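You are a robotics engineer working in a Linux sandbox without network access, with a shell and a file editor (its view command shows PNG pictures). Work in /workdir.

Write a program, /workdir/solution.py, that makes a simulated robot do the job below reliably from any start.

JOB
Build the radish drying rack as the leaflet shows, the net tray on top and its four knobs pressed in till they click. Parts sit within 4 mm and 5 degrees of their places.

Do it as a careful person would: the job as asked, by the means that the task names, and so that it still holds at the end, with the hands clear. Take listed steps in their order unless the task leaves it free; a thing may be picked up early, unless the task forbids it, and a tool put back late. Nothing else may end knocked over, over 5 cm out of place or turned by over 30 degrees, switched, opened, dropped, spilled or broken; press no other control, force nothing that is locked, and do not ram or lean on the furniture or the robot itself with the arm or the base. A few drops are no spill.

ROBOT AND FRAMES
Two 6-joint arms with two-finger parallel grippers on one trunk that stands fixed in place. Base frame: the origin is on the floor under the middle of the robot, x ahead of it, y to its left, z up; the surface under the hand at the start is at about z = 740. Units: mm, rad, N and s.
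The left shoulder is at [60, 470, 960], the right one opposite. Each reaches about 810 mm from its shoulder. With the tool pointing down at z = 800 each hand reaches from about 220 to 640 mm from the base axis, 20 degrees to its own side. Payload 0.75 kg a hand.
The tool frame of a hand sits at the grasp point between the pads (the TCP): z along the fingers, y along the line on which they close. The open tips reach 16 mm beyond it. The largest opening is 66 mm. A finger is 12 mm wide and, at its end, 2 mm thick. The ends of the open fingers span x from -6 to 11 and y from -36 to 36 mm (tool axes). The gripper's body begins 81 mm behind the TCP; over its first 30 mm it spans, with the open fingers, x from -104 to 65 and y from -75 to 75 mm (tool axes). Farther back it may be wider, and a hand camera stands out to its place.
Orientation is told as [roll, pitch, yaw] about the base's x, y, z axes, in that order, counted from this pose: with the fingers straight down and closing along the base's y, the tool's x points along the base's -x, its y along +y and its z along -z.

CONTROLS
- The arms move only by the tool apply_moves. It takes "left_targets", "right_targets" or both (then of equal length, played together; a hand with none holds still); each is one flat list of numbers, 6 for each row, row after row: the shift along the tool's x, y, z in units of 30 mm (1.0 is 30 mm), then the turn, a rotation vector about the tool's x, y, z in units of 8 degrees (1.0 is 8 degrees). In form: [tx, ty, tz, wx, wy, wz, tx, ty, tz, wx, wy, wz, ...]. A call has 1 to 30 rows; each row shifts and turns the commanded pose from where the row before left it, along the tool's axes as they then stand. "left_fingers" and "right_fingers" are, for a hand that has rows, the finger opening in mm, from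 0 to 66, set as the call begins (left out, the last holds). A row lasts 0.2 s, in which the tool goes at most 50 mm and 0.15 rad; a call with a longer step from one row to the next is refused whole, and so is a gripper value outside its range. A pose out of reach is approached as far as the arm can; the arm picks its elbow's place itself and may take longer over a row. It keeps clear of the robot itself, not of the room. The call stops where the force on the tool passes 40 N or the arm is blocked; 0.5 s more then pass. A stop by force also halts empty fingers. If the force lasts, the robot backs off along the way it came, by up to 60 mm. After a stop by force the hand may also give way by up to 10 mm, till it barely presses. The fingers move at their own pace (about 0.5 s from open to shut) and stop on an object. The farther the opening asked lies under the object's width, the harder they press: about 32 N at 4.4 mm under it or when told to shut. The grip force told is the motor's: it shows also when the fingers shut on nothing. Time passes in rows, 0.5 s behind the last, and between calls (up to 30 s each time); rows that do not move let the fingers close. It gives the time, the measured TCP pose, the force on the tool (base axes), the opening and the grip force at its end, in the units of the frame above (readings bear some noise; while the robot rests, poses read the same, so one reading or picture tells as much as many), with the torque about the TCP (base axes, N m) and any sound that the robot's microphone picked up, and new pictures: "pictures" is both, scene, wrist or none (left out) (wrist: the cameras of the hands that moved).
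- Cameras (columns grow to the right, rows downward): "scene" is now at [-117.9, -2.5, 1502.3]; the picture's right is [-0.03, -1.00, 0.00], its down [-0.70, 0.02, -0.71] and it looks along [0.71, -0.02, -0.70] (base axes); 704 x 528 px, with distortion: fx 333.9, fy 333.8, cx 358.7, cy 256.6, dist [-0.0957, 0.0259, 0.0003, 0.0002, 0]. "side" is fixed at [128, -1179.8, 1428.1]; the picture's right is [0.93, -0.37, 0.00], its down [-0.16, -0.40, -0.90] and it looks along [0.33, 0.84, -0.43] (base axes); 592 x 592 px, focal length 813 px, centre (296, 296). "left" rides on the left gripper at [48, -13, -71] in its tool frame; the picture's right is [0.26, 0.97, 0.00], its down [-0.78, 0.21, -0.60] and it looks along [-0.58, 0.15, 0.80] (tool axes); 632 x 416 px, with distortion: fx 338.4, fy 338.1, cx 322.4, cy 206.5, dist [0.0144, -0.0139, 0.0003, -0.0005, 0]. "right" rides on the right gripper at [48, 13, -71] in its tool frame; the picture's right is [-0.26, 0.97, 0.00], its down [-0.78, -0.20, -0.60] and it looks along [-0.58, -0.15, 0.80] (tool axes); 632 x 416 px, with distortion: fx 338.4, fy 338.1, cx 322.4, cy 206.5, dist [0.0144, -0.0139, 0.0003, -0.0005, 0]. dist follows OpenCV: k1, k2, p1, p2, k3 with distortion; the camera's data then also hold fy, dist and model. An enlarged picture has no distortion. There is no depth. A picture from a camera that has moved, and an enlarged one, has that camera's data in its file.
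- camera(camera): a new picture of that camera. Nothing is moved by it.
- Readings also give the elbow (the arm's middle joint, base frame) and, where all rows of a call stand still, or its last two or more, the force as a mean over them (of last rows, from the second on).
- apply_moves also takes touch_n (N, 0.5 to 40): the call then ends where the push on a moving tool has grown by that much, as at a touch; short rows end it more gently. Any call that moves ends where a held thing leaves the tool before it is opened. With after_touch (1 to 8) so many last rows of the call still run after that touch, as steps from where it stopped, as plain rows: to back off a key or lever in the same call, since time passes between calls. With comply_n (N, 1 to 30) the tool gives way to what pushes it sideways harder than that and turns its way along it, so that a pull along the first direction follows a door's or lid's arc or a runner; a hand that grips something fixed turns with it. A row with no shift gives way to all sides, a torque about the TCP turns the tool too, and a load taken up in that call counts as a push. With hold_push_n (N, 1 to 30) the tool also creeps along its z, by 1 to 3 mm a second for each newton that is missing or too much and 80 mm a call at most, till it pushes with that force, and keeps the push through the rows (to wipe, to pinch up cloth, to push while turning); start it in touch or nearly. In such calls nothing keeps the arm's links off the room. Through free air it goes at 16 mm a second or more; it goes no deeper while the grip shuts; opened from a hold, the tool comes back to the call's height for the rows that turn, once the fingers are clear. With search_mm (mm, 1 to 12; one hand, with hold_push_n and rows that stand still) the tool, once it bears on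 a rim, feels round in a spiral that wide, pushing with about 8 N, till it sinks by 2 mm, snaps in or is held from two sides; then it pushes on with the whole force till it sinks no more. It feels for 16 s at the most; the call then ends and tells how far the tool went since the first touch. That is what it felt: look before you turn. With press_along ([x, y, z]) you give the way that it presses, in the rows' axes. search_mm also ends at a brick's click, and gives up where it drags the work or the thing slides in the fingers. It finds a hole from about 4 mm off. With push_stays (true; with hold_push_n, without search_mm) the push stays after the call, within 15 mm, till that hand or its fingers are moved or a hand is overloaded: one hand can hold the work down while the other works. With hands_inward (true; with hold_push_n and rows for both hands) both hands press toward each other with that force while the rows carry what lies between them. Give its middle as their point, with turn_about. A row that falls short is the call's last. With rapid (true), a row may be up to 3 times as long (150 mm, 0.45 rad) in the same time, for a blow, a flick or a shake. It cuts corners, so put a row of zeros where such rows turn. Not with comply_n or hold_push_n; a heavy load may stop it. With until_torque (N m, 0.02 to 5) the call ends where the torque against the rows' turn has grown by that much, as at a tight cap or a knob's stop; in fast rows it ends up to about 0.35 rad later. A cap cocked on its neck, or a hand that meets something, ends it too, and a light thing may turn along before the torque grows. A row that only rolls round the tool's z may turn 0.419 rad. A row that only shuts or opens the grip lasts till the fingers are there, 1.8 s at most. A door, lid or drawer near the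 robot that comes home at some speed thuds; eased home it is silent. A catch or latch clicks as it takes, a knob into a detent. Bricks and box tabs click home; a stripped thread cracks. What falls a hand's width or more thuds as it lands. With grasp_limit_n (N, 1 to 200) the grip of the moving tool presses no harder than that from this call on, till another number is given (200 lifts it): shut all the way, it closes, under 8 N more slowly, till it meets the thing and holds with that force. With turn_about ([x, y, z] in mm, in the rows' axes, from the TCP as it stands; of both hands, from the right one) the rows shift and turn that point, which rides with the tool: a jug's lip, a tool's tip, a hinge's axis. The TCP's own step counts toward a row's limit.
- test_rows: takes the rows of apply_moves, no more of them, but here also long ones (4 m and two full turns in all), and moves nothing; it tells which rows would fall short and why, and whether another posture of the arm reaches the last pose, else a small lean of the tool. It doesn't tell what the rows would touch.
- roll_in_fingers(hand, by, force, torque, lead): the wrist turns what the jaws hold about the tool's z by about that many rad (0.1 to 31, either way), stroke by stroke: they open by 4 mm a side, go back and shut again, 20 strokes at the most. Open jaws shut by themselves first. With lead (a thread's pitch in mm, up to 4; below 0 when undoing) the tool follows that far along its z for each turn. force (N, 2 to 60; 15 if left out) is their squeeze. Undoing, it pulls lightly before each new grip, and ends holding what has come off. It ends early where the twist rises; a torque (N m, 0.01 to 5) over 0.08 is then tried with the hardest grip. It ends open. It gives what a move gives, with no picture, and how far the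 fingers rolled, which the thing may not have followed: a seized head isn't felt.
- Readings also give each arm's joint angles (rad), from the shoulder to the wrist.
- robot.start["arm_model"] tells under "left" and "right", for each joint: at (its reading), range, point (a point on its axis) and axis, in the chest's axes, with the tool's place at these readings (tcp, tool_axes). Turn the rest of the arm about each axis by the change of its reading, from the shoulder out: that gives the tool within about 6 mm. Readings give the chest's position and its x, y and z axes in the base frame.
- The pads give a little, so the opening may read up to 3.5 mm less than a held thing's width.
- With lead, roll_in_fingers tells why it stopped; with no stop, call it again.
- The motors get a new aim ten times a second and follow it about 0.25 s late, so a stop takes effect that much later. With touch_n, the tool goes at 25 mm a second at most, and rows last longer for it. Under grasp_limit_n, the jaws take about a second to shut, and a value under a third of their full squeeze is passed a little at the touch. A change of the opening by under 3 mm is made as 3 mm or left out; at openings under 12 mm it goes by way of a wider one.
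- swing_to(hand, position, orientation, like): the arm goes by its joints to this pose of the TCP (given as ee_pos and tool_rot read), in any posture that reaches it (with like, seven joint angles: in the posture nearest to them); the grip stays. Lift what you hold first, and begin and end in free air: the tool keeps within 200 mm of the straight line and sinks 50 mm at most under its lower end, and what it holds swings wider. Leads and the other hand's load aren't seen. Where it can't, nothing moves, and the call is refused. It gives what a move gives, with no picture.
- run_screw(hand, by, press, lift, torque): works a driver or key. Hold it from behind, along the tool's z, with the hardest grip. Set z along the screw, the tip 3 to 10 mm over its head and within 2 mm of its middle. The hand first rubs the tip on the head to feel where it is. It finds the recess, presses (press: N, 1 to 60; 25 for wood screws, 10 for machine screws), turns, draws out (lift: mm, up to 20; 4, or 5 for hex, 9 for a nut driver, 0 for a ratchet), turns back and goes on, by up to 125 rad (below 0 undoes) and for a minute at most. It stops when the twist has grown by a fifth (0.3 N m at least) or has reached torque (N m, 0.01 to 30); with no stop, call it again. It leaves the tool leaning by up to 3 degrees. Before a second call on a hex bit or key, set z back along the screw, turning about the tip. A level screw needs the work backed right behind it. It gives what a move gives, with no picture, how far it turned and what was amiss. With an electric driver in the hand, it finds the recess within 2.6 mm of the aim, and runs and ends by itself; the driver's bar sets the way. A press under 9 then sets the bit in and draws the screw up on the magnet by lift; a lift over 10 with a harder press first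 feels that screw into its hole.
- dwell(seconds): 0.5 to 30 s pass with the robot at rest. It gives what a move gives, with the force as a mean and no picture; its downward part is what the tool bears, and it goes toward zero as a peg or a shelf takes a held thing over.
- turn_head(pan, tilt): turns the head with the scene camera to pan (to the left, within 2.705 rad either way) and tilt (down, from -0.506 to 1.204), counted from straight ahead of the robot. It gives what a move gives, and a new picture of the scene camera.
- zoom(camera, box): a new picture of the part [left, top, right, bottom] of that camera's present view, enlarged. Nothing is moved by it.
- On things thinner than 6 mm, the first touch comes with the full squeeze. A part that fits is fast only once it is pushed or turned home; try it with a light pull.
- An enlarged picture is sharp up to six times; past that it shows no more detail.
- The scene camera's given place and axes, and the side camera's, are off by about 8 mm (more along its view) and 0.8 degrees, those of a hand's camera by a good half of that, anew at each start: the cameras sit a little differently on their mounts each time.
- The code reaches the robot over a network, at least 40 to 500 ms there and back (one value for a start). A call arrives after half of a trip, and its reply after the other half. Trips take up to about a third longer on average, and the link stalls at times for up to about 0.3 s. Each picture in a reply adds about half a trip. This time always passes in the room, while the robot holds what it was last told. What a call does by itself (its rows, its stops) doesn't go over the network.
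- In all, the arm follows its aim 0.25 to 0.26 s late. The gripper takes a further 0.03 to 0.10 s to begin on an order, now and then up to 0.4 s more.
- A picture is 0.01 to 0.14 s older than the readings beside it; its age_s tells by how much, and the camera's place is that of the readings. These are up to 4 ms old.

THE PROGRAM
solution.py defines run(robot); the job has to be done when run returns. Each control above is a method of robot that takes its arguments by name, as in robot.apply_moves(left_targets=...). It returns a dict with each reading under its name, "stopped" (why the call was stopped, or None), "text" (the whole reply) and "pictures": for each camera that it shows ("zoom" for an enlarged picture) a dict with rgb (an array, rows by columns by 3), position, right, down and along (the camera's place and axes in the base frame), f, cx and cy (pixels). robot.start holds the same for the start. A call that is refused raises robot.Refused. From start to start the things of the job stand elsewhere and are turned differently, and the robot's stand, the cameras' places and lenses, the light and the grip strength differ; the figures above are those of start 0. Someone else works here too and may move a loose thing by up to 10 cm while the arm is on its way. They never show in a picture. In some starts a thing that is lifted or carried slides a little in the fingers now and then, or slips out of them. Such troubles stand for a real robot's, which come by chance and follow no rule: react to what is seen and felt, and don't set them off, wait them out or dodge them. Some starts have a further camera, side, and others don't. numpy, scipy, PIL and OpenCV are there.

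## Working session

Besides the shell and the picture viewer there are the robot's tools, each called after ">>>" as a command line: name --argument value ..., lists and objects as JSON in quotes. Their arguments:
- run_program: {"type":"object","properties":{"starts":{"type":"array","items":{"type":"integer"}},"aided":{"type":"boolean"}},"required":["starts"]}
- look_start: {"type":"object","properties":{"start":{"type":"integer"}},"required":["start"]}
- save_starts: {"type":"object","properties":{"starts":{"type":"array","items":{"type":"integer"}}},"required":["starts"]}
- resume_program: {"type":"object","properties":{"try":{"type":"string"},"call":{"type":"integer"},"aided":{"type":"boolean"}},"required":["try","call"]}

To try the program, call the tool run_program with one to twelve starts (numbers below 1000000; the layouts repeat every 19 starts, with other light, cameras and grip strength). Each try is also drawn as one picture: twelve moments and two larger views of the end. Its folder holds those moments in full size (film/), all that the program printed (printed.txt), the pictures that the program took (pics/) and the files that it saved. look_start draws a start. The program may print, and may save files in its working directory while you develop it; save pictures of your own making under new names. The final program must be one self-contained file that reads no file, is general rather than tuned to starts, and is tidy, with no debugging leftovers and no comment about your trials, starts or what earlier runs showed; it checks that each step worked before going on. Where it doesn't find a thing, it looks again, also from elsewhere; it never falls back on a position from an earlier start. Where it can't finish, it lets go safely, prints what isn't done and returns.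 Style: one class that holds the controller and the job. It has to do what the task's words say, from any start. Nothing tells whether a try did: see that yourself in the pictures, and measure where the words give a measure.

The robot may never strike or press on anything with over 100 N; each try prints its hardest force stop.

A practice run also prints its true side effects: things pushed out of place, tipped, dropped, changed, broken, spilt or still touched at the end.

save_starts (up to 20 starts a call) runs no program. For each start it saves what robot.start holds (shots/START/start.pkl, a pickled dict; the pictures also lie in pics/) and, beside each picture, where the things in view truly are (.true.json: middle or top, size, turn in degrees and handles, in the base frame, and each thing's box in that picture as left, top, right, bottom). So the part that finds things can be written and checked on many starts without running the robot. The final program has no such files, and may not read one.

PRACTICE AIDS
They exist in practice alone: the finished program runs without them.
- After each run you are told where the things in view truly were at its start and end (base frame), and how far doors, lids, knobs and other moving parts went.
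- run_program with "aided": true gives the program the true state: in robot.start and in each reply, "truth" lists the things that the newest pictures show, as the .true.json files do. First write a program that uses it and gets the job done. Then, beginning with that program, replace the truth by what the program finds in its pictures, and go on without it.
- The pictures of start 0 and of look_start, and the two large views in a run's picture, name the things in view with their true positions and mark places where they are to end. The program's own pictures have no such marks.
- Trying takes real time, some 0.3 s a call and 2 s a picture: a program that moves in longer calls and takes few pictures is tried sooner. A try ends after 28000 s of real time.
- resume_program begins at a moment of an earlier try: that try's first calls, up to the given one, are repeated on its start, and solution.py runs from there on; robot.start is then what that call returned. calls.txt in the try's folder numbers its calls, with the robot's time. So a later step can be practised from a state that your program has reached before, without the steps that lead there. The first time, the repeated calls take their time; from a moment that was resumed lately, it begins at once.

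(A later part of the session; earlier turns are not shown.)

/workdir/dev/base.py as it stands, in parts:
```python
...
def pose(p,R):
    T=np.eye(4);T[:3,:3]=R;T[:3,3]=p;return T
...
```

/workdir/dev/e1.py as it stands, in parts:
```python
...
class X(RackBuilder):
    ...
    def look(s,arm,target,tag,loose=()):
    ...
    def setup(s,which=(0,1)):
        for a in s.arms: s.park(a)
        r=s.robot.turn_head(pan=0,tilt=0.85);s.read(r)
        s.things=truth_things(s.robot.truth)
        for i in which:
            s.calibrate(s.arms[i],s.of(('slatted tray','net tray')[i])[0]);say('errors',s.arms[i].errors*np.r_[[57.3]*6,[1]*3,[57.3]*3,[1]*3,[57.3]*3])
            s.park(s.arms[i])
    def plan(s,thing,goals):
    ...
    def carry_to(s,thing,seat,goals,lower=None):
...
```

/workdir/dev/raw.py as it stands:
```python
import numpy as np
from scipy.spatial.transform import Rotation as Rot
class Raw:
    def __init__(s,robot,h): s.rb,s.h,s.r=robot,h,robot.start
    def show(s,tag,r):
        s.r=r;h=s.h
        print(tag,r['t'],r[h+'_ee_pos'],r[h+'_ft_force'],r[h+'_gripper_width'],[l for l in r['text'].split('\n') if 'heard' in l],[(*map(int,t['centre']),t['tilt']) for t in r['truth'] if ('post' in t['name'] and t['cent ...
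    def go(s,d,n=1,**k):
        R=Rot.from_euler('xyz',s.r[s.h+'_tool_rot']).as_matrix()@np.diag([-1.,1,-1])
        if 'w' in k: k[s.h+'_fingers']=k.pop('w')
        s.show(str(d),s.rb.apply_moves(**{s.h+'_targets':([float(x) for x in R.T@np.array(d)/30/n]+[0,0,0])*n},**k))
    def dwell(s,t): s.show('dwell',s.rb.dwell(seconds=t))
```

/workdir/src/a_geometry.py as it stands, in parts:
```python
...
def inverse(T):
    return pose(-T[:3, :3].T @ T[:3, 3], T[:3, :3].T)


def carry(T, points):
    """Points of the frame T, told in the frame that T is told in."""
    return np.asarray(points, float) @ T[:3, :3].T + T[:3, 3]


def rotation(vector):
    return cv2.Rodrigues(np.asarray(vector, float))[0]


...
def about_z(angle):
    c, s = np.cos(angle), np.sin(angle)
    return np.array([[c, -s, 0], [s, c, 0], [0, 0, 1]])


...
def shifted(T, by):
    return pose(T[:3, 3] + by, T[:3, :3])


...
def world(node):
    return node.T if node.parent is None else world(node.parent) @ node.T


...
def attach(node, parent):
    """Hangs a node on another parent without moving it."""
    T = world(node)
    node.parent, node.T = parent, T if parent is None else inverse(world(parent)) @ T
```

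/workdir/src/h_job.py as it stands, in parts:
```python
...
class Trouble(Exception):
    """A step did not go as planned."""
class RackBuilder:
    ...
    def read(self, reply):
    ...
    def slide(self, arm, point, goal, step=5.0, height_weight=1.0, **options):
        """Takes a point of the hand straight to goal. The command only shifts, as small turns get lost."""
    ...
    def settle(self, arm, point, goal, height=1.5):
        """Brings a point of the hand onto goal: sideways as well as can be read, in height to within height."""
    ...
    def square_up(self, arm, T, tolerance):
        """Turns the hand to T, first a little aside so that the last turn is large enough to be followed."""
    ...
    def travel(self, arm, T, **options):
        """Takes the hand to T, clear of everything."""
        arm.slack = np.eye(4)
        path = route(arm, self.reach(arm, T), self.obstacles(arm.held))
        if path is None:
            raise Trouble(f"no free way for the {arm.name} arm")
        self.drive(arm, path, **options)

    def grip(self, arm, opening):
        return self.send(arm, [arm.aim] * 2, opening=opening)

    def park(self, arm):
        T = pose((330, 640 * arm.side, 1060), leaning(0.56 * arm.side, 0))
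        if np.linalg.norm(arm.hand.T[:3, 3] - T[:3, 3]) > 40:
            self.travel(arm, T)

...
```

View /workdir/runs/013_start2/film.png

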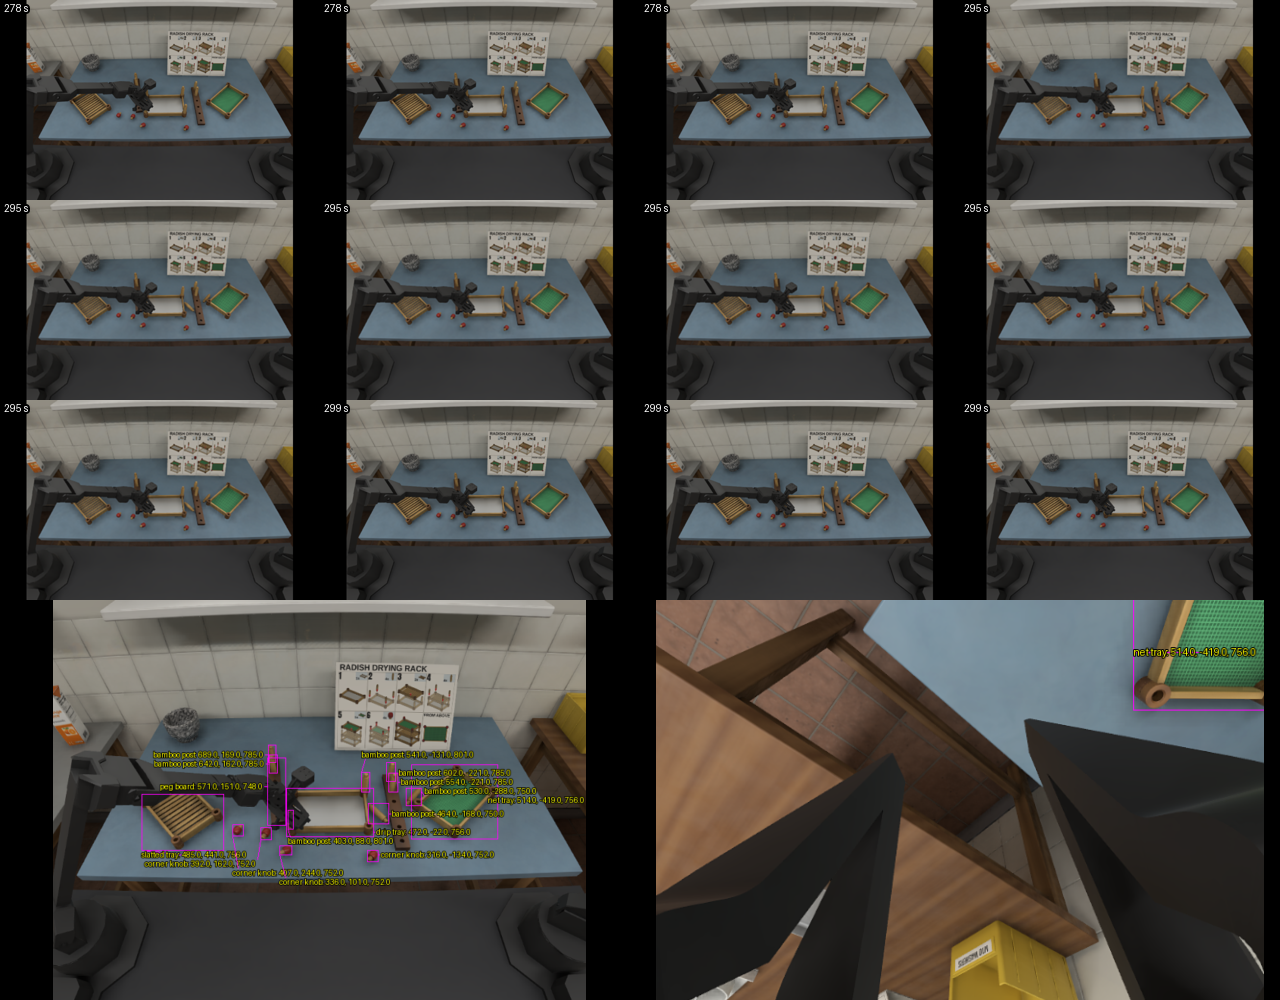

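```bash
cd /workdir && cat dev/raw.py > solution.py && cat >> solution.py <<'E'
def run(robot):
    a=Raw(robot,'left')
    a.go([8,0,3],2);a.go([0,0,-12],3);a.go([0,0,-5],2);a.go([0,10,0],3);a.go([0,-10,10],3)
    a.go([50,-50,20],3);a.go([0,0,0],w=38);a.dwell(3);a.go([0,0,60],3);a.dwell(3)
E
```

```text
(no output)
```

>>> resume_program --try "010_start2" --call 137 --aided true

```text
start 2: the program ran to its end; ended at 294 s after 10 calls; force stops 0; side effects: none; picture: runs/014_start2/film.png
truly, at the start (base frame, mm): drip tray middle [487.0, -50.0, 756.0], turned -85.0 degrees; slatted tray middle [485.0, 441.0, 756.0], turned -134.0 degrees; net tray middle [515.0, -419.0, 756.0], turned 132.0 degrees; bamboo post middle [550.0, 143.0, 785.0], turned -81.0 degrees; bamboo post middle [463.0, -217.0, 785.0], turned -91.0 degrees; bamboo post middle [597.0, 151.0, 785.0], turned -81.0 degrees; bamboo post middle [511.0, -218.0, 785.0], turned -91.0 degrees; bamboo post middle [645.0, 158.0, 785.0], turned -81.0 degrees; bamboo post middle [559.0, -218.0, 785.0], turned -91.0 degrees; bamboo post middle [692.0, 166.0, 785.0], turned -81.0 degrees; bamboo post middle [607.0, -219.0, 785.0], turned -91.0 degrees; corner knob middle [392.0, 162.0, 752.0], turned 158.0 degrees; corner knob middle [316.0, -134.0, 752.0], turned 140.0 degrees; corner knob middle [407.0, 244.0, 752.0], turned -27.0 degrees; corner knob middle [336.0, 101.0, 752.0], turned 123.0 degrees; peg board middle [487.0, -218.0, 748.0], turned -91.0 degrees
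truly, at the end (base frame, mm): drip tray middle [474.0, -23.0, 756.0], turned -90.0 degrees; slatted tray middle [485.0, 441.0, 756.0], turned -134.0 degrees; net tray middle [515.0, -419.0, 756.0], turned 132.0 degrees; bamboo post middle [541.0, 88.0, 801.0], turned -106.0 degrees; bamboo post middle [543.0, -132.0, 801.0], turned -106.0 degrees; bamboo post middle [459.0, 39.0, 789.0], turned -112.0 degrees; bamboo post middle [407.0, -133.0, 801.0], turned -74.0 degrees; bamboo post middle [642.0, 162.0, 785.0], turned -81.0 degrees; bamboo post middle [554.0, -221.0, 785.0], turned -90.0 degrees; bamboo post middle [689.0, 169.0, 785.0], turned -81.0 degrees; bamboo post middle [602.0, -221.0, 785.0], turned -90.0 degrees; corner knob middle [392.0, 162.0, 752.0], turned 158.0 degrees; corner knob middle [316.0, -134.0, 752.0], turned 140.0 degrees; corner knob middle [407.0, 244.0, 752.0], turned -27.0 degrees; corner knob middle [336.0, 101.0, 752.0], turned 123.0 degrees; peg board middle [571.0, 151.0, 748.0], turned -81.0 degrees
[8, 0, 3] 277.8 [411.8, 90.0, 826.2] [-1.0, 3.1, 1.6] 17.7 [] [(474, -23, 756, 0), (541, 88, 801, 0), (543, -132, 801, 0), (410, 88, 814, 0), (407, -133, 801, 0)]
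[0, 0, -12] 279.1 [414.9, 86.9, 824.6] [-2.7, 4.0, 11.5] 17.7 [] [(474, -23, 756, 0), (541, 88, 801, 0), (543, -132, 801, 0), (413, 86, 813, 4), (407, -133, 801, 0)]
[0, 0, -5] 280.2 [417.2, 84.6, 824.3] [-1.7, 2.1, 15.0] 17.7 [] [(474, -23, 756, 0), (541, 88, 801, 0), (543, -132, 801, 0), (415, 83, 813, 8), (407, -133, 801, 0)]
[0, 10, 0] 281.4 [416.3, 86.2, 823.6] [1.4, -3.6, 12.2] 17.7 [] [(474, -23, 756, 0), (541, 88, 801, 0), (543, -132, 801, 0), (415, 85, 813, 6), (407, -133, 801, 0)]
[0, -10, 10] 282.7 [415.1, 88.6, 823.4] [-0.9, 1.4, 4.1] 17.7 [] [(474, -23, 756, 0), (541, 88, 801, 0), (543, -132, 801, 0), (413, 87, 813, 2), (407, -133, 801, 0)]
[50, -50, 20] 284.0 [461.5, 40.6, 837.2] [-2.5, 4.0, 0.3] 17.4 [] [(474, -23, 756, 0), (541, 88, 801, 0), (543, -132, 801, 0), (459, 39, 827, 3), (407, -133, 801, 0)]
[0, 0, 0] 285.1 [462.4, 39.9, 837.9] [-3.7, 4.0, 0.8] 37.4 [] [(474, -23, 756, 0), (541, 88, 801, 0), (543, -132, 801, 0), (459, 40, 789, 1), (407, -133, 801, 0)]
dwell 288.8 [462.8, 39.7, 838.0] [-1.6, 2.8, -0.9] 37.4 [] [(474, -23, 756, 0), (541, 88, 801, 0), (543, -132, 801, 0), (459, 39, 789, 0), (407, -133, 801, 0)]
[0, 0, 60] 290.1 [461.2, 41.5, 878.5] [0.4, -0.2, -1.8] 37.4 [] [(474, -23, 756, 0), (541, 88, 801, 0), (543, -132, 801, 0), (459, 39, 789, 0), (407, -133, 801, 0)]
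dwell 293.7 [461.5, 41.1, 880.6] [0.3, -0.3, -1.8] 37.4 [] [(474, -23, 756, 0), (541, 88, 801, 0), (543, -132, 801, 0), (459, 39, 789, 0), (407, -133, 801, 0)]
```

```bash
cd /workdir && python - <<'E'
import json,glob,numpy as np
for s in range(19):
    f=glob.glob(f'shots/{s}/pics/*scene*.true.json')[0];T=json.load(open(f));T=T if isinstance(T,list) else T['things']
    t=[t for t in T if 'drip' in t['name']][0];c=np.array(t['centre'][:2]);a=np.radians(t['yaw']);R=np.array([[np.cos(a),-np.sin(a)],[np.sin(a),np.cos(a)]])
    print(s,c,t['yaw'],[int(min(np.linalg.norm(c+R@[x,y]-[60,470*k]) for k in (1,-1))) for x in (-110,110) for y in (-68,68)],[tuple(map(int,k['centre'][:2])) for k in T if 'knob' in k['name']])
E
cat build.py
```

```text
0 [574.  85.] -15.0 [574, 515, 758, 726] [(377, 154), (396, 19), (388, 69), (313, -167)]
1 [592. -52.] 73.0 [636, 547, 765, 637] [(365, -60), (461, -310), (443, 60), (426, -148)]
2 [487. -50.] -85.0 [543, 631, 478, 595] [(392, 162), (316, -134), (407, 244), (336, 101)]
3 [469.  99.] 6.0 [544, 429, 677, 588] [(367, -79), (288, -74), (690, 209), (514, -57)]
4 [512. -11.] 163.0 [730, 647, 530, 537] [(414, 180), (383, -283), (658, 146), (334, -58)]
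5 [561.  42.] -137.0 [615, 745, 587, 606] [(370, 65), (290, -85), (334, 133), (375, -34)]
6 [564.   6.] 1.0 [566, 559, 739, 728] [(376, -68), (465, -133), (339, 174), (359, -383)]
7 [499.  20.] -73.0 [499, 572, 545, 671] [(349, 36), (311, -253), (342, 265), (677, -108)]
8 [495.  68.] 143.0 [699, 637, 479, 495] [(299, 353), (346, -203), (306, 175), (459, -186)]
9 [577.  93.] -57.0 [513, 570, 677, 767] [(343, 202), (322, -28), (440, 473), (400, -26)]
10 [459. -74.] 88.0 [543, 436, 641, 546] [(341, -54), (300, 69), (386, 101), (298, -107)]
11 [ 513. -101.] -80.0 [592, 673, 475, 604] [(353, -14), (306, -111), (369, 276), (341, -248)]
12 [554.  58.] 20.0 [594, 532, 759, 652] [(651, 250), (347, -258), (310, -3), (359, -20)]
13 [587. 186.] 71.0 [690, 562, 658, 522] [(350, 77), (329, -95), (406, 137), (327, 282)]
14 [597.  70.] -161.0 [687, 789, 553, 632] [(341, 27), (389, -37), (671, 263), (312, -51)]
15 [ 558. -129.] -179.0 [732, 668, 561, 474] [(363, -80), (397, -133), (331, 20), (307, -41)]
16 [519. 190.] 175.0 [615, 666, 409, 482] [(257, 218), (532, 22), (625, 344), (302, 103)]
17 [535. -41.] 81.0 [609, 512, 695, 578] [(309, 127), (338, 31), (317, -47), (347, -322)]
18 [468. -32.] -165.0 [642, 665, 544, 469] [(577, 125), (379, 119), (671, 104), (391, -176)]
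import sys,glob
parts=sorted(glob.glob('/workdir/src/*.py'))
s=''.join(open(p).read() for p in parts)
for extra in sys.argv[1:]: s+='\n\n'+open(f'/workdir/dev/{extra}.py').read()
open('/workdir/solution.py','w').write(s.rstrip('\n')+'\n')
compile(s,'solution.py','exec');print(len(s.splitlines()),'lines')
```

```bash
cd /workdir && cat > dev/e3.py <<'E'
class X(X):
    def work(s):
        s.setup()
        tray=s.of('drip tray')[0]
        def corners(tray): return sorted(CORNERS,key=lambda c:(-np.sign(carry(world(tray),c)[1]-world(tray)[1,3]),-carry(world(tray),c)[0]))
        for c in corners(tray):
            y=carry(world(tray),c)[1]-world(tray)[1,3]
            p=min([p for p in s.of('post') if p.parent.kind=='board' and (world(p)[1,3]>world(tray)[1,3])==(y>0)],key=lambda p:world(p)[0,3])
            s.carry_to(p,tray,[world(tray)@pose(c)@sp for sp in SPINS])
        s.robot.dwell(seconds=3)
        for a in s.arms: s.park(a)
E
python build.py dbg e1 e3
```

```text
1127 lines
```

>>> run_program --starts '[10]' --aided true

```text
start 10: the program ran to its end; ended at 256 s after 115 calls; force stops 0; side effects: none; picture: runs/015_start10/film.png
truly, at the start (base frame, mm): drip tray middle [459.0, -74.0, 756.0], turned 88.0 degrees; slatted tray middle [449.0, 397.0, 756.0], turned -11.0 degrees; net tray middle [482.0, -506.0, 756.0], turned -113.0 degrees; bamboo post middle [499.0, 179.0, 785.0], turned -85.0 degrees; bamboo post middle [398.0, -270.0, 785.0], turned -84.0 degrees; bamboo post middle [547.0, 183.0, 785.0], turned -85.0 degrees; bamboo post middle [446.0, -265.0, 785.0], turned -84.0 degrees; bamboo post middle [595.0, 187.0, 785.0], turned -85.0 degrees; bamboo post middle [493.0, -259.0, 785.0], turned -84.0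 degrees; bamboo post middle [643.0, 191.0, 785.0], turned -85.0 degrees; bamboo post middle [541.0, -254.0, 785.0], turned -84.0 degrees; corner knob middle [341.0, -54.0, 752.0], turned -74.0 degrees; corner knob middle [300.0, 69.0, 752.0], turned 6.0 degrees; corner knob middle [386.0, 101.0, 752.0], turned -109.0 degrees; corner knob middle [298.0, -107.0, 752.0], turned -98.0 degrees; peg board middle [422.0, -267.0, 748.0], turned -84.0 degrees
truly, at the end (base frame, mm): drip tray middle [455.0, -73.0, 756.0], turned 89.0 degrees; slatted tray middle [449.0, 397.0, 756.0], turned -11.0 degrees; net tray middle [482.0, -506.0, 756.0], turned -113.0 degrees; bamboo post middle [492.0, 130.0, 755.0], turned 42.0 degrees; bamboo post middle [975.0, -97.0, 749.0], turned 151.0 degrees; bamboo post middle [388.0, 46.0, 805.0], turned -121.0 degrees; bamboo post middle [387.0, -182.0, 801.0], turned -76.0 degrees; bamboo post middle [592.0, 188.0, 785.0], turned -86.0 degrees; bamboo post middle [492.0, -260.0, 785.0], turned -83.0 degrees; bamboo post middle [639.0, 192.0, 785.0], turned -86.0 degrees; bamboo post middle [540.0, -254.0, 785.0], turned -83.0 degrees; corner knob middle [341.0, -54.0, 752.0], turned -74.0 degrees; corner knob middle [300.0, 69.0, 752.0], turned 6.0 degrees; corner knob middle [386.0, 101.0, 752.0], turned -109.0 degrees; corner knob middle [298.0, -107.0, 752.0], turned -98.0 degrees
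```

```bash
cd /workdir && cat > dev/hist.py <<'E'
import pickle,sys
L=pickle.load(open(sys.argv[1]+'/log.pkl','rb'));a=int(sys.argv[2]) if len(sys.argv)>2 else 0
prev=None
for i,(n,k,r) in enumerate(L):
    if i<a: continue
    T=r.get('truth') or []
    s=sorted({(*map(int,t['centre']),t['tilt']) for t in T if ('post' in t['name'] and t['centre'][2]<815 and t['centre'][2]!=785) or 'drip' in t['name']})
    h=[l for l in r['text'].split('\n') if 'heard' in l]
    if s!=prev or h: print(i,r.get('t'),r.get('left_gripper_width'),r.get('right_gripper_width'),s,h)
    prev=s
E
python dev/hist.py runs/015_start10 30 | tail -28
```

```text
30 103.0 65.9 65.9 [(459, -74, 756, 0)] []
45 140.4 17.6 65.9 [(459, -74, 756, 0), (498, 178, 807, 1)] []
46 144.0 17.6 65.9 [(459, -74, 756, 0)] []
50 148.5 17.6 65.9 [(459, -74, 756, 0), (531, 32, 809, 1)] []
51 149.8 17.6 65.9 [(459, -74, 756, 0), (530, 33, 801, 1)] []
52 151.9 38.5 65.9 [(459, -74, 756, 0), (530, 34, 801, 0)] []
63 167.0 17.6 65.9 [(459, -74, 756, 0), (530, 34, 801, 0), (543, 184, 802, 1)] []
64 170.2 17.6 65.9 [(459, -74, 756, 0), (530, 34, 801, 0)] []
72 178.6 17.6 65.9 [(395, 36, 812, 1), (459, -74, 756, 0), (530, 34, 801, 0)] []
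73 180.3 17.6 65.9 [(394, 37, 801, 2), (459, -74, 756, 0), (530, 34, 801, 0)] []
74 181.5 38.5 65.9 [(391, 49, 805, 18), (458, -74, 756, 0), (529, 34, 801, 0)] []
75 183.2 38.5 65.9 [(390, 49, 805, 17), (458, -74, 756, 0), (529, 34, 801, 0)] []
84 204.3 38.5 17.6 [(390, 49, 805, 17), (399, -271, 807, 1), (458, -74, 756, 0), (529, 34, 801, 0)] []
85 209.0 38.5 17.6 [(390, 49, 805, 17), (458, -74, 756, 0), (529, 34, 801, 0)] []
89 213.3 38.5 17.6 [(390, 49, 805, 17), (458, -74, 756, 0), (524, -185, 811, 0), (529, 34, 801, 0)] []
90 214.8 38.5 17.6 [(390, 49, 805, 17), (458, -74, 756, 0), (523, -185, 801, 2), (529, 34, 801, 0)] []
91 216.1 38.5 38.5 [(388, 46, 805, 13), (455, -73, 756, 0), (492, 130, 755, 102), (974, -97, 749, 90)] ['heard: thud']
92 217.8 38.5 38.5 [(388, 46, 805, 13), (455, -73, 756, 0), (492, 130, 755, 102), (975, -97, 749, 90)] []
104 234.0 38.5 17.6 [(388, 46, 805, 13), (445, -266, 808, 1), (455, -73, 756, 0), (492, 130, 755, 102), (975, -97, 749, 90)] []
105 236.3 38.5 17.6 [(388, 46, 805, 13), (455, -73, 756, 0), (492, 130, 755, 102), (975, -97, 749, 90)] []
109 240.9 38.5 17.6 [(386, -182, 810, 0), (388, 46, 805, 13), (455, -73, 756, 0), (492, 130, 755, 102), (975, -97, 749, 90)] []
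110 242.2 38.5 17.6 [(386, -182, 801, 0), (388, 46, 805, 13), (455, -73, 756, 0), (492, 130, 755, 102), (975, -97, 749, 90)] []
111 243.9 38.5 38.5 [(387, -182, 801, 0), (388, 46, 805, 13), (455, -73, 756, 0), (492, 130, 755, 102), (975, -97, 749, 90)] []
```

```bash
cd /workdir && cat > dev/snap.py <<'E'
import sys,pickle,os
run,N=sys.argv[1],int(sys.argv[2])
L=pickle.load(open(f'/workdir/runs/{run}/log.pkl','rb'))
os.makedirs('/workdir/my/tmp',exist_ok=True);os.chdir('/workdir/my/tmp')
G={};exec(open(f'/workdir/runs/{run}/solution.py').read(),G)
class Fake:
    n=0;start=L[0][2];Refused=Exception
    def __getattr__(s,name):
        def f(**k):
            Fake.n+=1;assert L[Fake.n][0]==name,(Fake.n,name);return L[Fake.n][2]
        return f
RB=G['RackBuilder']
def wrap(name):
    f=getattr(RB,name)
    def g(s,*a,**k):
        if Fake.n>=N:
            pickle.dump({k:v for k,v in s.__dict__.items() if k!='robot'},open(f'/workdir/my/state_{run}_{Fake.n}.pkl','wb'));print('saved',Fake.n);os._exit(0)
        return f(s,*a,**k)
    setattr(RB,name,g)
for n in ('slide','drive','send'): wrap(n)
G['run'](Fake())
E
time python -u dev/snap.py 010_start2 137; grep -n "^\[13[0-9]\|^\[14[0-1]\|^\[11[5-9]" runs/010_start2/dbg.txt | cut -c1-260; pip list 2>/dev/null | head -30
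```

```text
saved 137
103:[115 246s] settle miss=[-0.8  0.8 -0.3] way=[-1.   0.3 -1.  -0.2  1.  -1. ]
104:[116 247s] settle miss=[-0.8  0.8 -0.3] way=[ 0.6 -0.2 -0.6 -0.5  1.   0.4]
105:[117 248s] settle miss=[ 0.4 -0.1 -0. ] way=[ 1.  -0.5 -0.7 -0.7  1.   0.9]
106:[118 250s] down 7 miss=[-1.3  0.3  8.6] F=[ 4.4 -2.5  0.2]
107:[119 251s] down -1 miss=[ 0.  -0.7  0.5] F=[ 0.2 -0.5  7.8]
119:[130 265s] settle miss=[-0.3  0.4 -0.6] way=[-1.  -0.9  1.   0.2  0.3 -1. ]
120:[130 265s] at miss=[ 0.3 -0.4  0.6  0.3  0.5  0.6] F=[ 4.  -2.2 -1.1] w=37.7
121:[131 266s] gripped miss=[0.  0.1 0.3 0.4 0.5 0.5] F=[ 7.1 -3.2  0.2] w=17.7
122:[132 268s] lifted miss=[-2.8  1.8 -9.6] F=[ 0.7 -1.1 -1.7]
123:[134 274s] hover held ag=[ 0.8 97. ] moved=[ 0.1 -0.   0.6 -0.2 -0.2  0. ] left=[0.4 0.3 0.5 0.3 0.8 3. ]
124:[134 274s] hover ag=[  0.9 203. ] slack=[ 0.1  0.1  0.1  0.   0.1 -0. ] moved=[ 0.3 -0.1  0.   0.  -0.   0.1]
125:[134 274s] square miss=[ 0.1  0.5 -0.2]
126:[135 275s] settle miss=[ 0.9 -0.1 -0.6] way=[-1.   1.   0.6  1.  -1.  -1. ]
127:[136 276s] settle miss=[ 0.3  0.6 -0.8] way=[ 1.   1.   1.   0.5 -1.   1. ]
128:[137 277s] settle miss=[ 0.5  0.4 -0.3] way=[ 1.   1.   1.   0.4 -1.   1. ]
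129:[138 278s] down 7 miss=[ 2.  -1.9 11.2] F=[-2.1  2.   7.6]
130:[139 280s] down -1 miss=[ 1.  -1.2  1.5] F=[-3.   3.7  7.5]
real	0m7.202s
user	0m7.240s
sys	0m0.383s
```

```bash
cd /workdir && cat > dev/res.py <<'E'
class X(X):
    def load(s,name):
        s.__dict__.update(pickle.load(open(f'/workdir/my/state_{name}.pkl','rb')))
    def show(s,tag,r=None):
        T=s.robot.truth;r=s.robot.log[-1][2]
        print(tag,r['t'],[l for l in r['text'].split('\n') if 'heard' in l],[(*map(int,t['centre']),t['tilt']) for t in T if ('post' in t['name'] and t['centre'][2]!=785) or 'drip' in t['name']])
E
cat > dev/e4.py <<'E'
class X(X):
    def work(s):
        s.load('010_start2_137');arm=s.arms[0];thing=arm.held;seat=s.of('drip tray')[0]
        c=min(CORNERS,key=lambda c:np.linalg.norm(carry(world(seat),c)-world(thing)[:3,3]))
        def H(z):
            W=world(thing);v=np.cross(W[:3,2],UP)
            return pose(carry(world(seat),c)+z*UP,rotation(v)@W[:3,:3])@inverse(thing.T)
        P=lambda z:carry(world(seat),c)+(z-PEG)*UP
        tip=carry(thing.T,(0,0,-PEG))
        s.slide(arm,tip,P(26),4)
        s.square_up(arm,H(22),.25);s.settle(arm,tip,P(15));s.look(arm,seat,'h');tip=carry(thing.T,(0,0,-PEG))
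        print('axis',np.degrees(world(thing)[:2,2]));s.show('hover')
        for z in (15,11,8,5,3,1):
            s.settle(arm,tip,P(z),1.0);s.show(f'{z} {carry(arm.hand.T,tip)-P(0)} {np.degrees(world(thing)[:2,2])} {arm.force}')
        s.grip(arm,38);s.show('open');s.robot.dwell(seconds=3);s.show('dwell')
E
python build.py dbg e1 res e4
```

```text
1139 lines
```

>>> resume_program --try "010_start2" --call 137 --aided true

```text
start 2: the program ran to its end; ended at 305 s after 27 calls; force stops 0; side effects: none; picture: runs/016_start2/film.png
truly, at the start (base frame, mm): drip tray middle [487.0, -50.0, 756.0], turned -85.0 degrees; slatted tray middle [485.0, 441.0, 756.0], turned -134.0 degrees; net tray middle [515.0, -419.0, 756.0], turned 132.0 degrees; bamboo post middle [550.0, 143.0, 785.0], turned -81.0 degrees; bamboo post middle [463.0, -217.0, 785.0], turned -91.0 degrees; bamboo post middle [597.0, 151.0, 785.0], turned -81.0 degrees; bamboo post middle [511.0, -218.0, 785.0], turned -91.0 degrees; bamboo post middle [645.0, 158.0, 785.0], turned -81.0 degrees; bamboo post middle [559.0, -218.0, 785.0], turned -91.0 degrees; bamboo post middle [692.0, 166.0, 785.0], turned -81.0 degrees; bamboo post middle [607.0, -219.0, 785.0], turned -91.0 degrees; corner knob middle [392.0, 162.0, 752.0], turned 158.0 degrees; corner knob middle [316.0, -134.0, 752.0], turned 140.0 degrees; corner knob middle [407.0, 244.0, 752.0], turned -27.0 degrees; corner knob middle [336.0, 101.0, 752.0], turned 123.0 degrees; peg board middle [487.0, -218.0, 748.0], turned -91.0 degrees
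truly, at the end (base frame, mm): drip tray middle [474.0, -22.0, 756.0], turned -90.0 degrees; slatted tray middle [485.0, 441.0, 756.0], turned -134.0 degrees; net tray middle [515.0, -419.0, 756.0], turned 132.0 degrees; bamboo post middle [542.0, 88.0, 801.0], turned -107.0 degrees; bamboo post middle [542.0, -132.0, 801.0], turned -106.0 degrees; bamboo post middle [405.0, 88.0, 801.0], turned -105.0 degrees; bamboo post middle [406.0, -132.0, 801.0], turned -74.0 degrees; bamboo post middle [642.0, 162.0, 785.0], turned -81.0 degrees; bamboo post middle [554.0, -221.0, 785.0], turned -90.0 degrees; bamboo post middle [689.0, 169.0, 785.0], turned -81.0 degrees; bamboo post middle [602.0, -221.0, 785.0], turned -90.0 degrees; corner knob middle [392.0, 162.0, 752.0], turned 158.0 degrees; corner knob middle [316.0, -134.0, 752.0], turned 140.0 degrees; corner knob middle [407.0, 244.0, 752.0], turned -27.0 degrees; corner knob middle [336.0, 101.0, 752.0], turned 123.0 degrees; peg board middle [571.0, 151.0, 748.0], turned -81.0 degrees
axis [-0.6  0.3]
hover 283.9 [] [(474, -23, 756, 0), (541, 88, 801, 0), (543, -132, 801, 0), (405, 87, 815, 1), (407, -133, 801, 0)]
15 [-0.1 -0.3 14.9] [-0.6  0.3] [ 0.2 -0.7  1.9] 283.9 [] [(474, -23, 756, 0), (541, 88, 801, 0), (543, -132, 801, 0), (405, 87, 815, 1), (407, -133, 801, 0)]
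11 [-1.   0.7 10.5] [-0.3  0. ] [-2.6  3.   0. ] 288.5 [] [(474, -23, 756, 0), (541, 88, 801, 0), (543, -132, 801, 0), (404, 88, 811, 1), (407, -133, 801, 0)]
8 [ 0.6 -0.2  8.2] [-0.2 -0.3] [-3.6  2.3  0. ] 292.0 [] [(474, -23, 756, 0), (541, 88, 801, 0), (543, -132, 801, 0), (406, 86, 808, 1), (407, -133, 801, 0)]
5 [ 0.4 -0.3  5. ] [-0.5  0.2] [ 0.9 -2.6 -0.7] 295.5 [] [(474, -23, 756, 0), (542, 87, 801, 0), (543, -132, 801, 0), (406, 87, 805, 0), (407, -133, 801, 0)]
3 [-0.4  0.4  2.5] [-0.6  0.4] [ 1.2 -2.3  1.2] 298.1 [] [(474, -22, 756, 0), (542, 88, 801, 0), (542, -132, 801, 0), (405, 88, 803, 0), (406, -132, 801, 0)]
1 [-0.2  0.5  0.4] [-0.6  0.4] [-0.1  1.2  2.9] 299.9 [] [(474, -22, 756, 0), (542, 88, 801, 0), (542, -132, 801, 0), (405, 88, 801, 1), (406, -132, 801, 0)]
open 301.2 [] [(474, -22, 756, 0), (542, 88, 801, 0), (542, -132, 801, 0), (405, 88, 801, 0), (406, -132, 801, 0)]
dwell 304.8 [] [(474, -22, 756, 0), (542, 88, 801, 0), (542, -132, 801, 0), (405, 88, 801, 0), (406, -132, 801, 0)]
```

```bash
cd /workdir && python -u dev/snap.py 016_start2 25 | tail -1; tail -3 runs/016_start2/calls.txt
python - <<'E'
s=open('/workdir/dev/res.py').read()
s+='''    def keep(s,tag):
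        n=len(s.robot.log)-1;pickle.dump({k:v for k,v in s.__dict__.items() if k!='robot'},open(f'state_{n}.pkl','wb'));say('kept',tag,n)
'''
s=s.replace("open(f'/workdir/my/state_{name}.pkl','rb')","open(name if name[0]=='/' else f'/workdir/my/state_{name}.pkl','rb')")
open('/workdir/dev/res.py','w').write(s)
E
cat > dev/e4.py <<'E'
class X(X):
    def work(s):
        s.load('016_start2_25');arm=s.arms[0];thing=arm.held;seat=s.of('drip tray')[0]
        c=min(CORNERS,key=lambda c:np.linalg.norm(carry(world(seat),c)-world(thing)[:3,3]))
        P=lambda z:carry(world(seat),c)+(z-PEG)*UP
        tip=carry(thing.T,(0,0,-PEG));O=np.zeros(3)
        for z in (1,2,3,5,8,2,3,5,8):
            s.settle(arm,tip,P(z),.7);m=carry(arm.hand.T,tip)-P(0)
            s.grip(arm,38);s.robot.dwell(seconds=1);s.show(f'drop {z} {m} {np.degrees(world(thing)[:2,2])}')
            if any(t['tilt']>2 for t in s.robot.truth if 'post' in t['name']): break
            s.settle(arm,tip,P(0),.7);s.grip(arm,0);s.slide(arm,tip,P(z),2)
E
python build.py dbg e1 res e4
```

```text
saved 25
162 299.9 s apply_moves
163 301.2 s apply_moves
164 304.8 s dwell
1137 lines
```

>>> resume_program --try "016_start2" --call 162 --aided true

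```text
start 2: the program ran to its end; ended at 323 s after 21 calls; force stops 0; side effects: rack post3 is still touched; picture: runs/017_start2/film.png
truly, at the start (base frame, mm): drip tray middle [487.0, -50.0, 756.0], turned -85.0 degrees; slatted tray middle [485.0, 441.0, 756.0], turned -134.0 degrees; net tray middle [515.0, -419.0, 756.0], turned 132.0 degrees; bamboo post middle [550.0, 143.0, 785.0], turned -81.0 degrees; bamboo post middle [463.0, -217.0, 785.0], turned -91.0 degrees; bamboo post middle [597.0, 151.0, 785.0], turned -81.0 degrees; bamboo post middle [511.0, -218.0, 785.0], turned -91.0 degrees; bamboo post middle [645.0, 158.0, 785.0], turned -81.0 degrees; bamboo post middle [559.0, -218.0, 785.0], turned -91.0 degrees; bamboo post middle [692.0, 166.0, 785.0], turned -81.0 degrees; bamboo post middle [607.0, -219.0, 785.0], turned -91.0 degrees; corner knob middle [392.0, 162.0, 752.0], turned 158.0 degrees; corner knob middle [316.0, -134.0, 752.0], turned 140.0 degrees; corner knob middle [407.0, 244.0, 752.0], turned -27.0 degrees; corner knob middle [336.0, 101.0, 752.0], turned 123.0 degrees; peg board middle [487.0, -218.0, 748.0], turned -91.0 degrees
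truly, at the end (base frame, mm): drip tray middle [477.0, -24.0, 756.0], turned -90.0 degrees; slatted tray middle [485.0, 441.0, 756.0], turned -134.0 degrees; net tray middle [515.0, -419.0, 756.0], turned 132.0 degrees; bamboo post middle [505.0, 42.0, 758.0], turned 155.0 degrees; bamboo post middle [736.0, -40.0, 750.0], turned 27.0 degrees; bamboo post middle [460.0, 65.0, 758.0], turned -87.0 degrees; bamboo post middle [-44.0, -100.0, 149.0], turned -89.0 degrees; bamboo post middle [642.0, 162.0, 785.0], turned -81.0 degrees; bamboo post middle [554.0, -222.0, 785.0], turned -90.0 degrees; bamboo post middle [689.0, 169.0, 785.0], turned -81.0 degrees; bamboo post middle [602.0, -221.0, 785.0], turned -90.0 degrees; corner knob middle [392.0, 162.0, 752.0], turned 158.0 degrees; corner knob middle [316.0, -134.0, 752.0], turned 140.0 degrees; corner knob middle [407.0, 244.0, 752.0], turned -27.0 degrees; corner knob middle [336.0, 101.0, 752.0], turned 123.0 degrees; peg board middle [571.0, 151.0, 748.0], turned -81.0 degrees
drop 1 [-0.2  0.5  0.4] [-0.5  0.3] 302.8 [] [(474, -22, 756, 0), (542, 88, 801, 0), (542, -132, 801, 0), (405, 88, 801, 0), (406, -132, 801, 0)]
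drop 2 [-0.2 -0.3  2.1] [ 0.1 -0.4] 312.6 [] [(474, -22, 756, 0), (542, 88, 801, 0), (542, -132, 801, 0), (405, 88, 801, 0), (406, -132, 801, 0)]
drop 3 [-0.3  0.2  3.1] [ 0.2 -0.6] 323.2 ['heard: thud'] [(477, -24, 756, 0), (505, 42, 758, 90), (736, -40, 750, 90), (460, 65, 758, 90), (-44, -100, 149, 90)]
```

```bash
cd /workdir && cat > dev/e5.py <<'E'
class X(X):
    def show(s,tag,r=None):
        T=s.robot.truth;r=s.robot.log[-1][2];s.drip=getattr(s,'drip',None) or s.of('drip tray')[0];c=world(s.drip)[:3,3]
        say('   ',tag,r['t'],[l for l in r['text'].split('\n') if 'heard' in l],sorted({(t['name'][:1],*map(int,t['centre']),t['tilt'])+((int(t['yaw']),) if 'tray' in t['name'] else ()) for t in T if t['centre'][2]>790 or 'drip' in t['name']}))
    def carry_to(s,thing,seat,goals,lower=None):
        cost,arm,T1,T2,hold=s.plan(thing,goals);O=np.zeros(3);op=OPENINGS[thing.kind];tray=thing.kind in FLOORS
        for a in s.arms:
            if a is not arm: s.park(a)
        goal=T2@hold
        if seat is not None: goal=inverse(world(seat))@goal
        G=lambda:world(thing)@inverse(hold)
        s.travel(arm,T1@pose((0,0,-BACK_OFF)),opening=op);s.look(arm,thing,'pre',[thing] if thing.kind=='post' else [])
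        if thing.kind=='knob': s.tr('knob',T1[:3,3])
        s.square_up(arm,G()@pose((0,0,-BACK_OFF+5)),1.2)
        s.slide(arm,O,carry(G(),(0,0,-20)),10);s.slide(arm,O,G()[:3,3]+2*UP,7);s.settle(arm,O,G()[:3,3],1.0);s.st(arm,G(),'at')
        r=s.grip(arm,0);s.st(arm,G(),'gripped',r);attach(thing,arm.hand);arm.held=thing
        tip=carry(thing.T,(0,0,0 if tray else -PEG))
        g=carry(arm.hand.T,tip)+HOVER*UP;r=s.slide(arm,tip,g,4);s.note('lifted',miss=carry(arm.hand.T,tip)-g,F=arm.force)
        s.put(arm,seat,goal,lower)
    def put(s,arm,seat,goal,lower=None,start=0):
        thing=arm.held;O=np.zeros(3);op=OPENINGS[thing.kind];tray=thing.kind in FLOORS
        S=lambda:(world(seat)@goal if seat is not None else goal)
        H=lambda z:shifted(S(),z*UP)@inverse(thing.T)
        s.goal=goal
        if start<1:
            s.travel(arm,H(HOVER));s.keep('hover')
        s.look(arm,seat,'hover');s.show('hover')
        tip=carry(thing.T,(0,0,0 if tray else -PEG));P=lambda z:carry(H(z),tip)
        s.square_up(arm,H(HOVER-2),(.5,.5,.25) if tray else .5)
        s.slide(arm,tip,P(17),4);s.settle(arm,tip,P(15));s.show('15')
        if tray: s.look(arm,seat,'hover2');tip=carry(thing.T,(0,0,0));s.settle(arm,tip,P(15));s.show('15')
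        for z in (10,6,3,.3):
            s.settle(arm,tip,P(z),.8);s.show(f'{z} {carry(arm.hand.T,tip)-P(0)} {np.degrees(world(thing)[:2,2])} {arm.force}')
        s.keep('seated')
        if lower: lower(arm,tip,P(0))
        r=s.grip(arm,op);s.show('open');arm.held=None;thing.parent=seat;thing.T=goal
        s.slide(arm,O,carry(arm.hand.T,(0,0,-BACK_OFF)),10);s.look(arm,thing,'after');s.show('after');s.keep('done')
        if any('thud' in l[2]['text'] for l in s.robot.log[-3:]): raise Trouble('thud')
E
cat > dev/e4.py <<'E'
class X(X):
    def work(s):
        s.load('016_start2_25');arm=s.arms[0];thing=arm.held;tray=s.of('drip tray')[0];O=np.zeros(3)
        c=min(CORNERS,key=lambda c:np.linalg.norm(carry(world(tray),c)-world(thing)[:3,3]))
        s.grip(arm,38);arm.held=None;thing.parent=tray;thing.T=pose(c);s.slide(arm,O,carry(arm.hand.T,(0,0,-BACK_OFF)),10);s.look(arm,thing,'after');s.keep('done')
        def corners(tray): return sorted(CORNERS,key=lambda c:(np.sign(carry(world(tray),c)[1]),-carry(world(tray),c)[0]))
        for nxt in ('slatted tray','net tray'):
            for c in corners(tray) if nxt=='net tray' else []:
                y=carry(world(tray),c)[1]
                p=min([p for p in s.of('post') if p.parent.kind=='board' and (world(p)[1,3]>0)==(y>0)],key=lambda p:world(p)[0,3])
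                s.carry_to(p,tray,[world(tray)@pose(c)@sp for sp in SPINS])
            t=s.of(nxt)[0];s.carry_to(t,tray,[world(tray)@pose((0,0,90),about_z(a)) for a in (0,np.pi)]);tray=t
E
python build.py dbg e1 res e5 e4
```

```text
1178 lines
```

>>> resume_program --try "016_start2" --call 162 --aided true

```text
start 2: the program ran to its end; ended at 559 s after 175 calls; force stops 0; side effects: none; picture: runs/018_start2/film.png
truly, at the start (base frame, mm): drip tray middle [487.0, -50.0, 756.0], turned -85.0 degrees; slatted tray middle [485.0, 441.0, 756.0], turned -134.0 degrees; net tray middle [515.0, -419.0, 756.0], turned 132.0 degrees; bamboo post middle [550.0, 143.0, 785.0], turned -81.0 degrees; bamboo post middle [463.0, -217.0, 785.0], turned -91.0 degrees; bamboo post middle [597.0, 151.0, 785.0], turned -81.0 degrees; bamboo post middle [511.0, -218.0, 785.0], turned -91.0 degrees; bamboo post middle [645.0, 158.0, 785.0], turned -81.0 degrees; bamboo post middle [559.0, -218.0, 785.0], turned -91.0 degrees; bamboo post middle [692.0, 166.0, 785.0], turned -81.0 degrees; bamboo post middle [607.0, -219.0, 785.0], turned -91.0 degrees; corner knob middle [392.0, 162.0, 752.0], turned 158.0 degrees; corner knob middle [316.0, -134.0, 752.0], turned 140.0 degrees; corner knob middle [407.0, 244.0, 752.0], turned -27.0 degrees; corner knob middle [336.0, 101.0, 752.0], turned 123.0 degrees; peg board middle [487.0, -218.0, 748.0], turned -91.0 degrees
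truly, at the end (base frame, mm): drip tray middle [474.0, -22.0, 756.0], turned -90.0 degrees; slatted tray middle [474.0, -22.0, 846.0], turned -90.0 degrees; net tray middle [474.0, -22.0, 936.0], turned -90.0 degrees; bamboo post middle [542.0, 88.0, 801.0], turned -106.0 degrees; bamboo post middle [542.0, -132.0, 801.0], turned -107.0 degrees; bamboo post middle [406.0, 88.0, 801.0], turned -104.0 degrees; bamboo post middle [406.0, -132.0, 801.0], turned -75.0 degrees; bamboo post middle [542.0, 88.0, 891.0], turned -105.0 degrees; bamboo post middle [406.0, 88.0, 891.0], turned -165.0 degrees; bamboo post middle [406.0, -132.0, 891.0], turned -75.0 degrees; corner knob middle [392.0, 162.0, 752.0], turned 158.0 degrees; corner knob middle [316.0, -134.0, 752.0], turned 140.0 degrees; corner knob middle [407.0, 244.0, 752.0], turned -27.0 degrees; corner knob middle [336.0, 101.0, 752.0], turned 123.0 degrees; peg board middle [477.0, -222.0, 748.0], turned -90.0 degrees; peg board middle [569.0, 151.0, 748.0], turned -81.0 degrees
```

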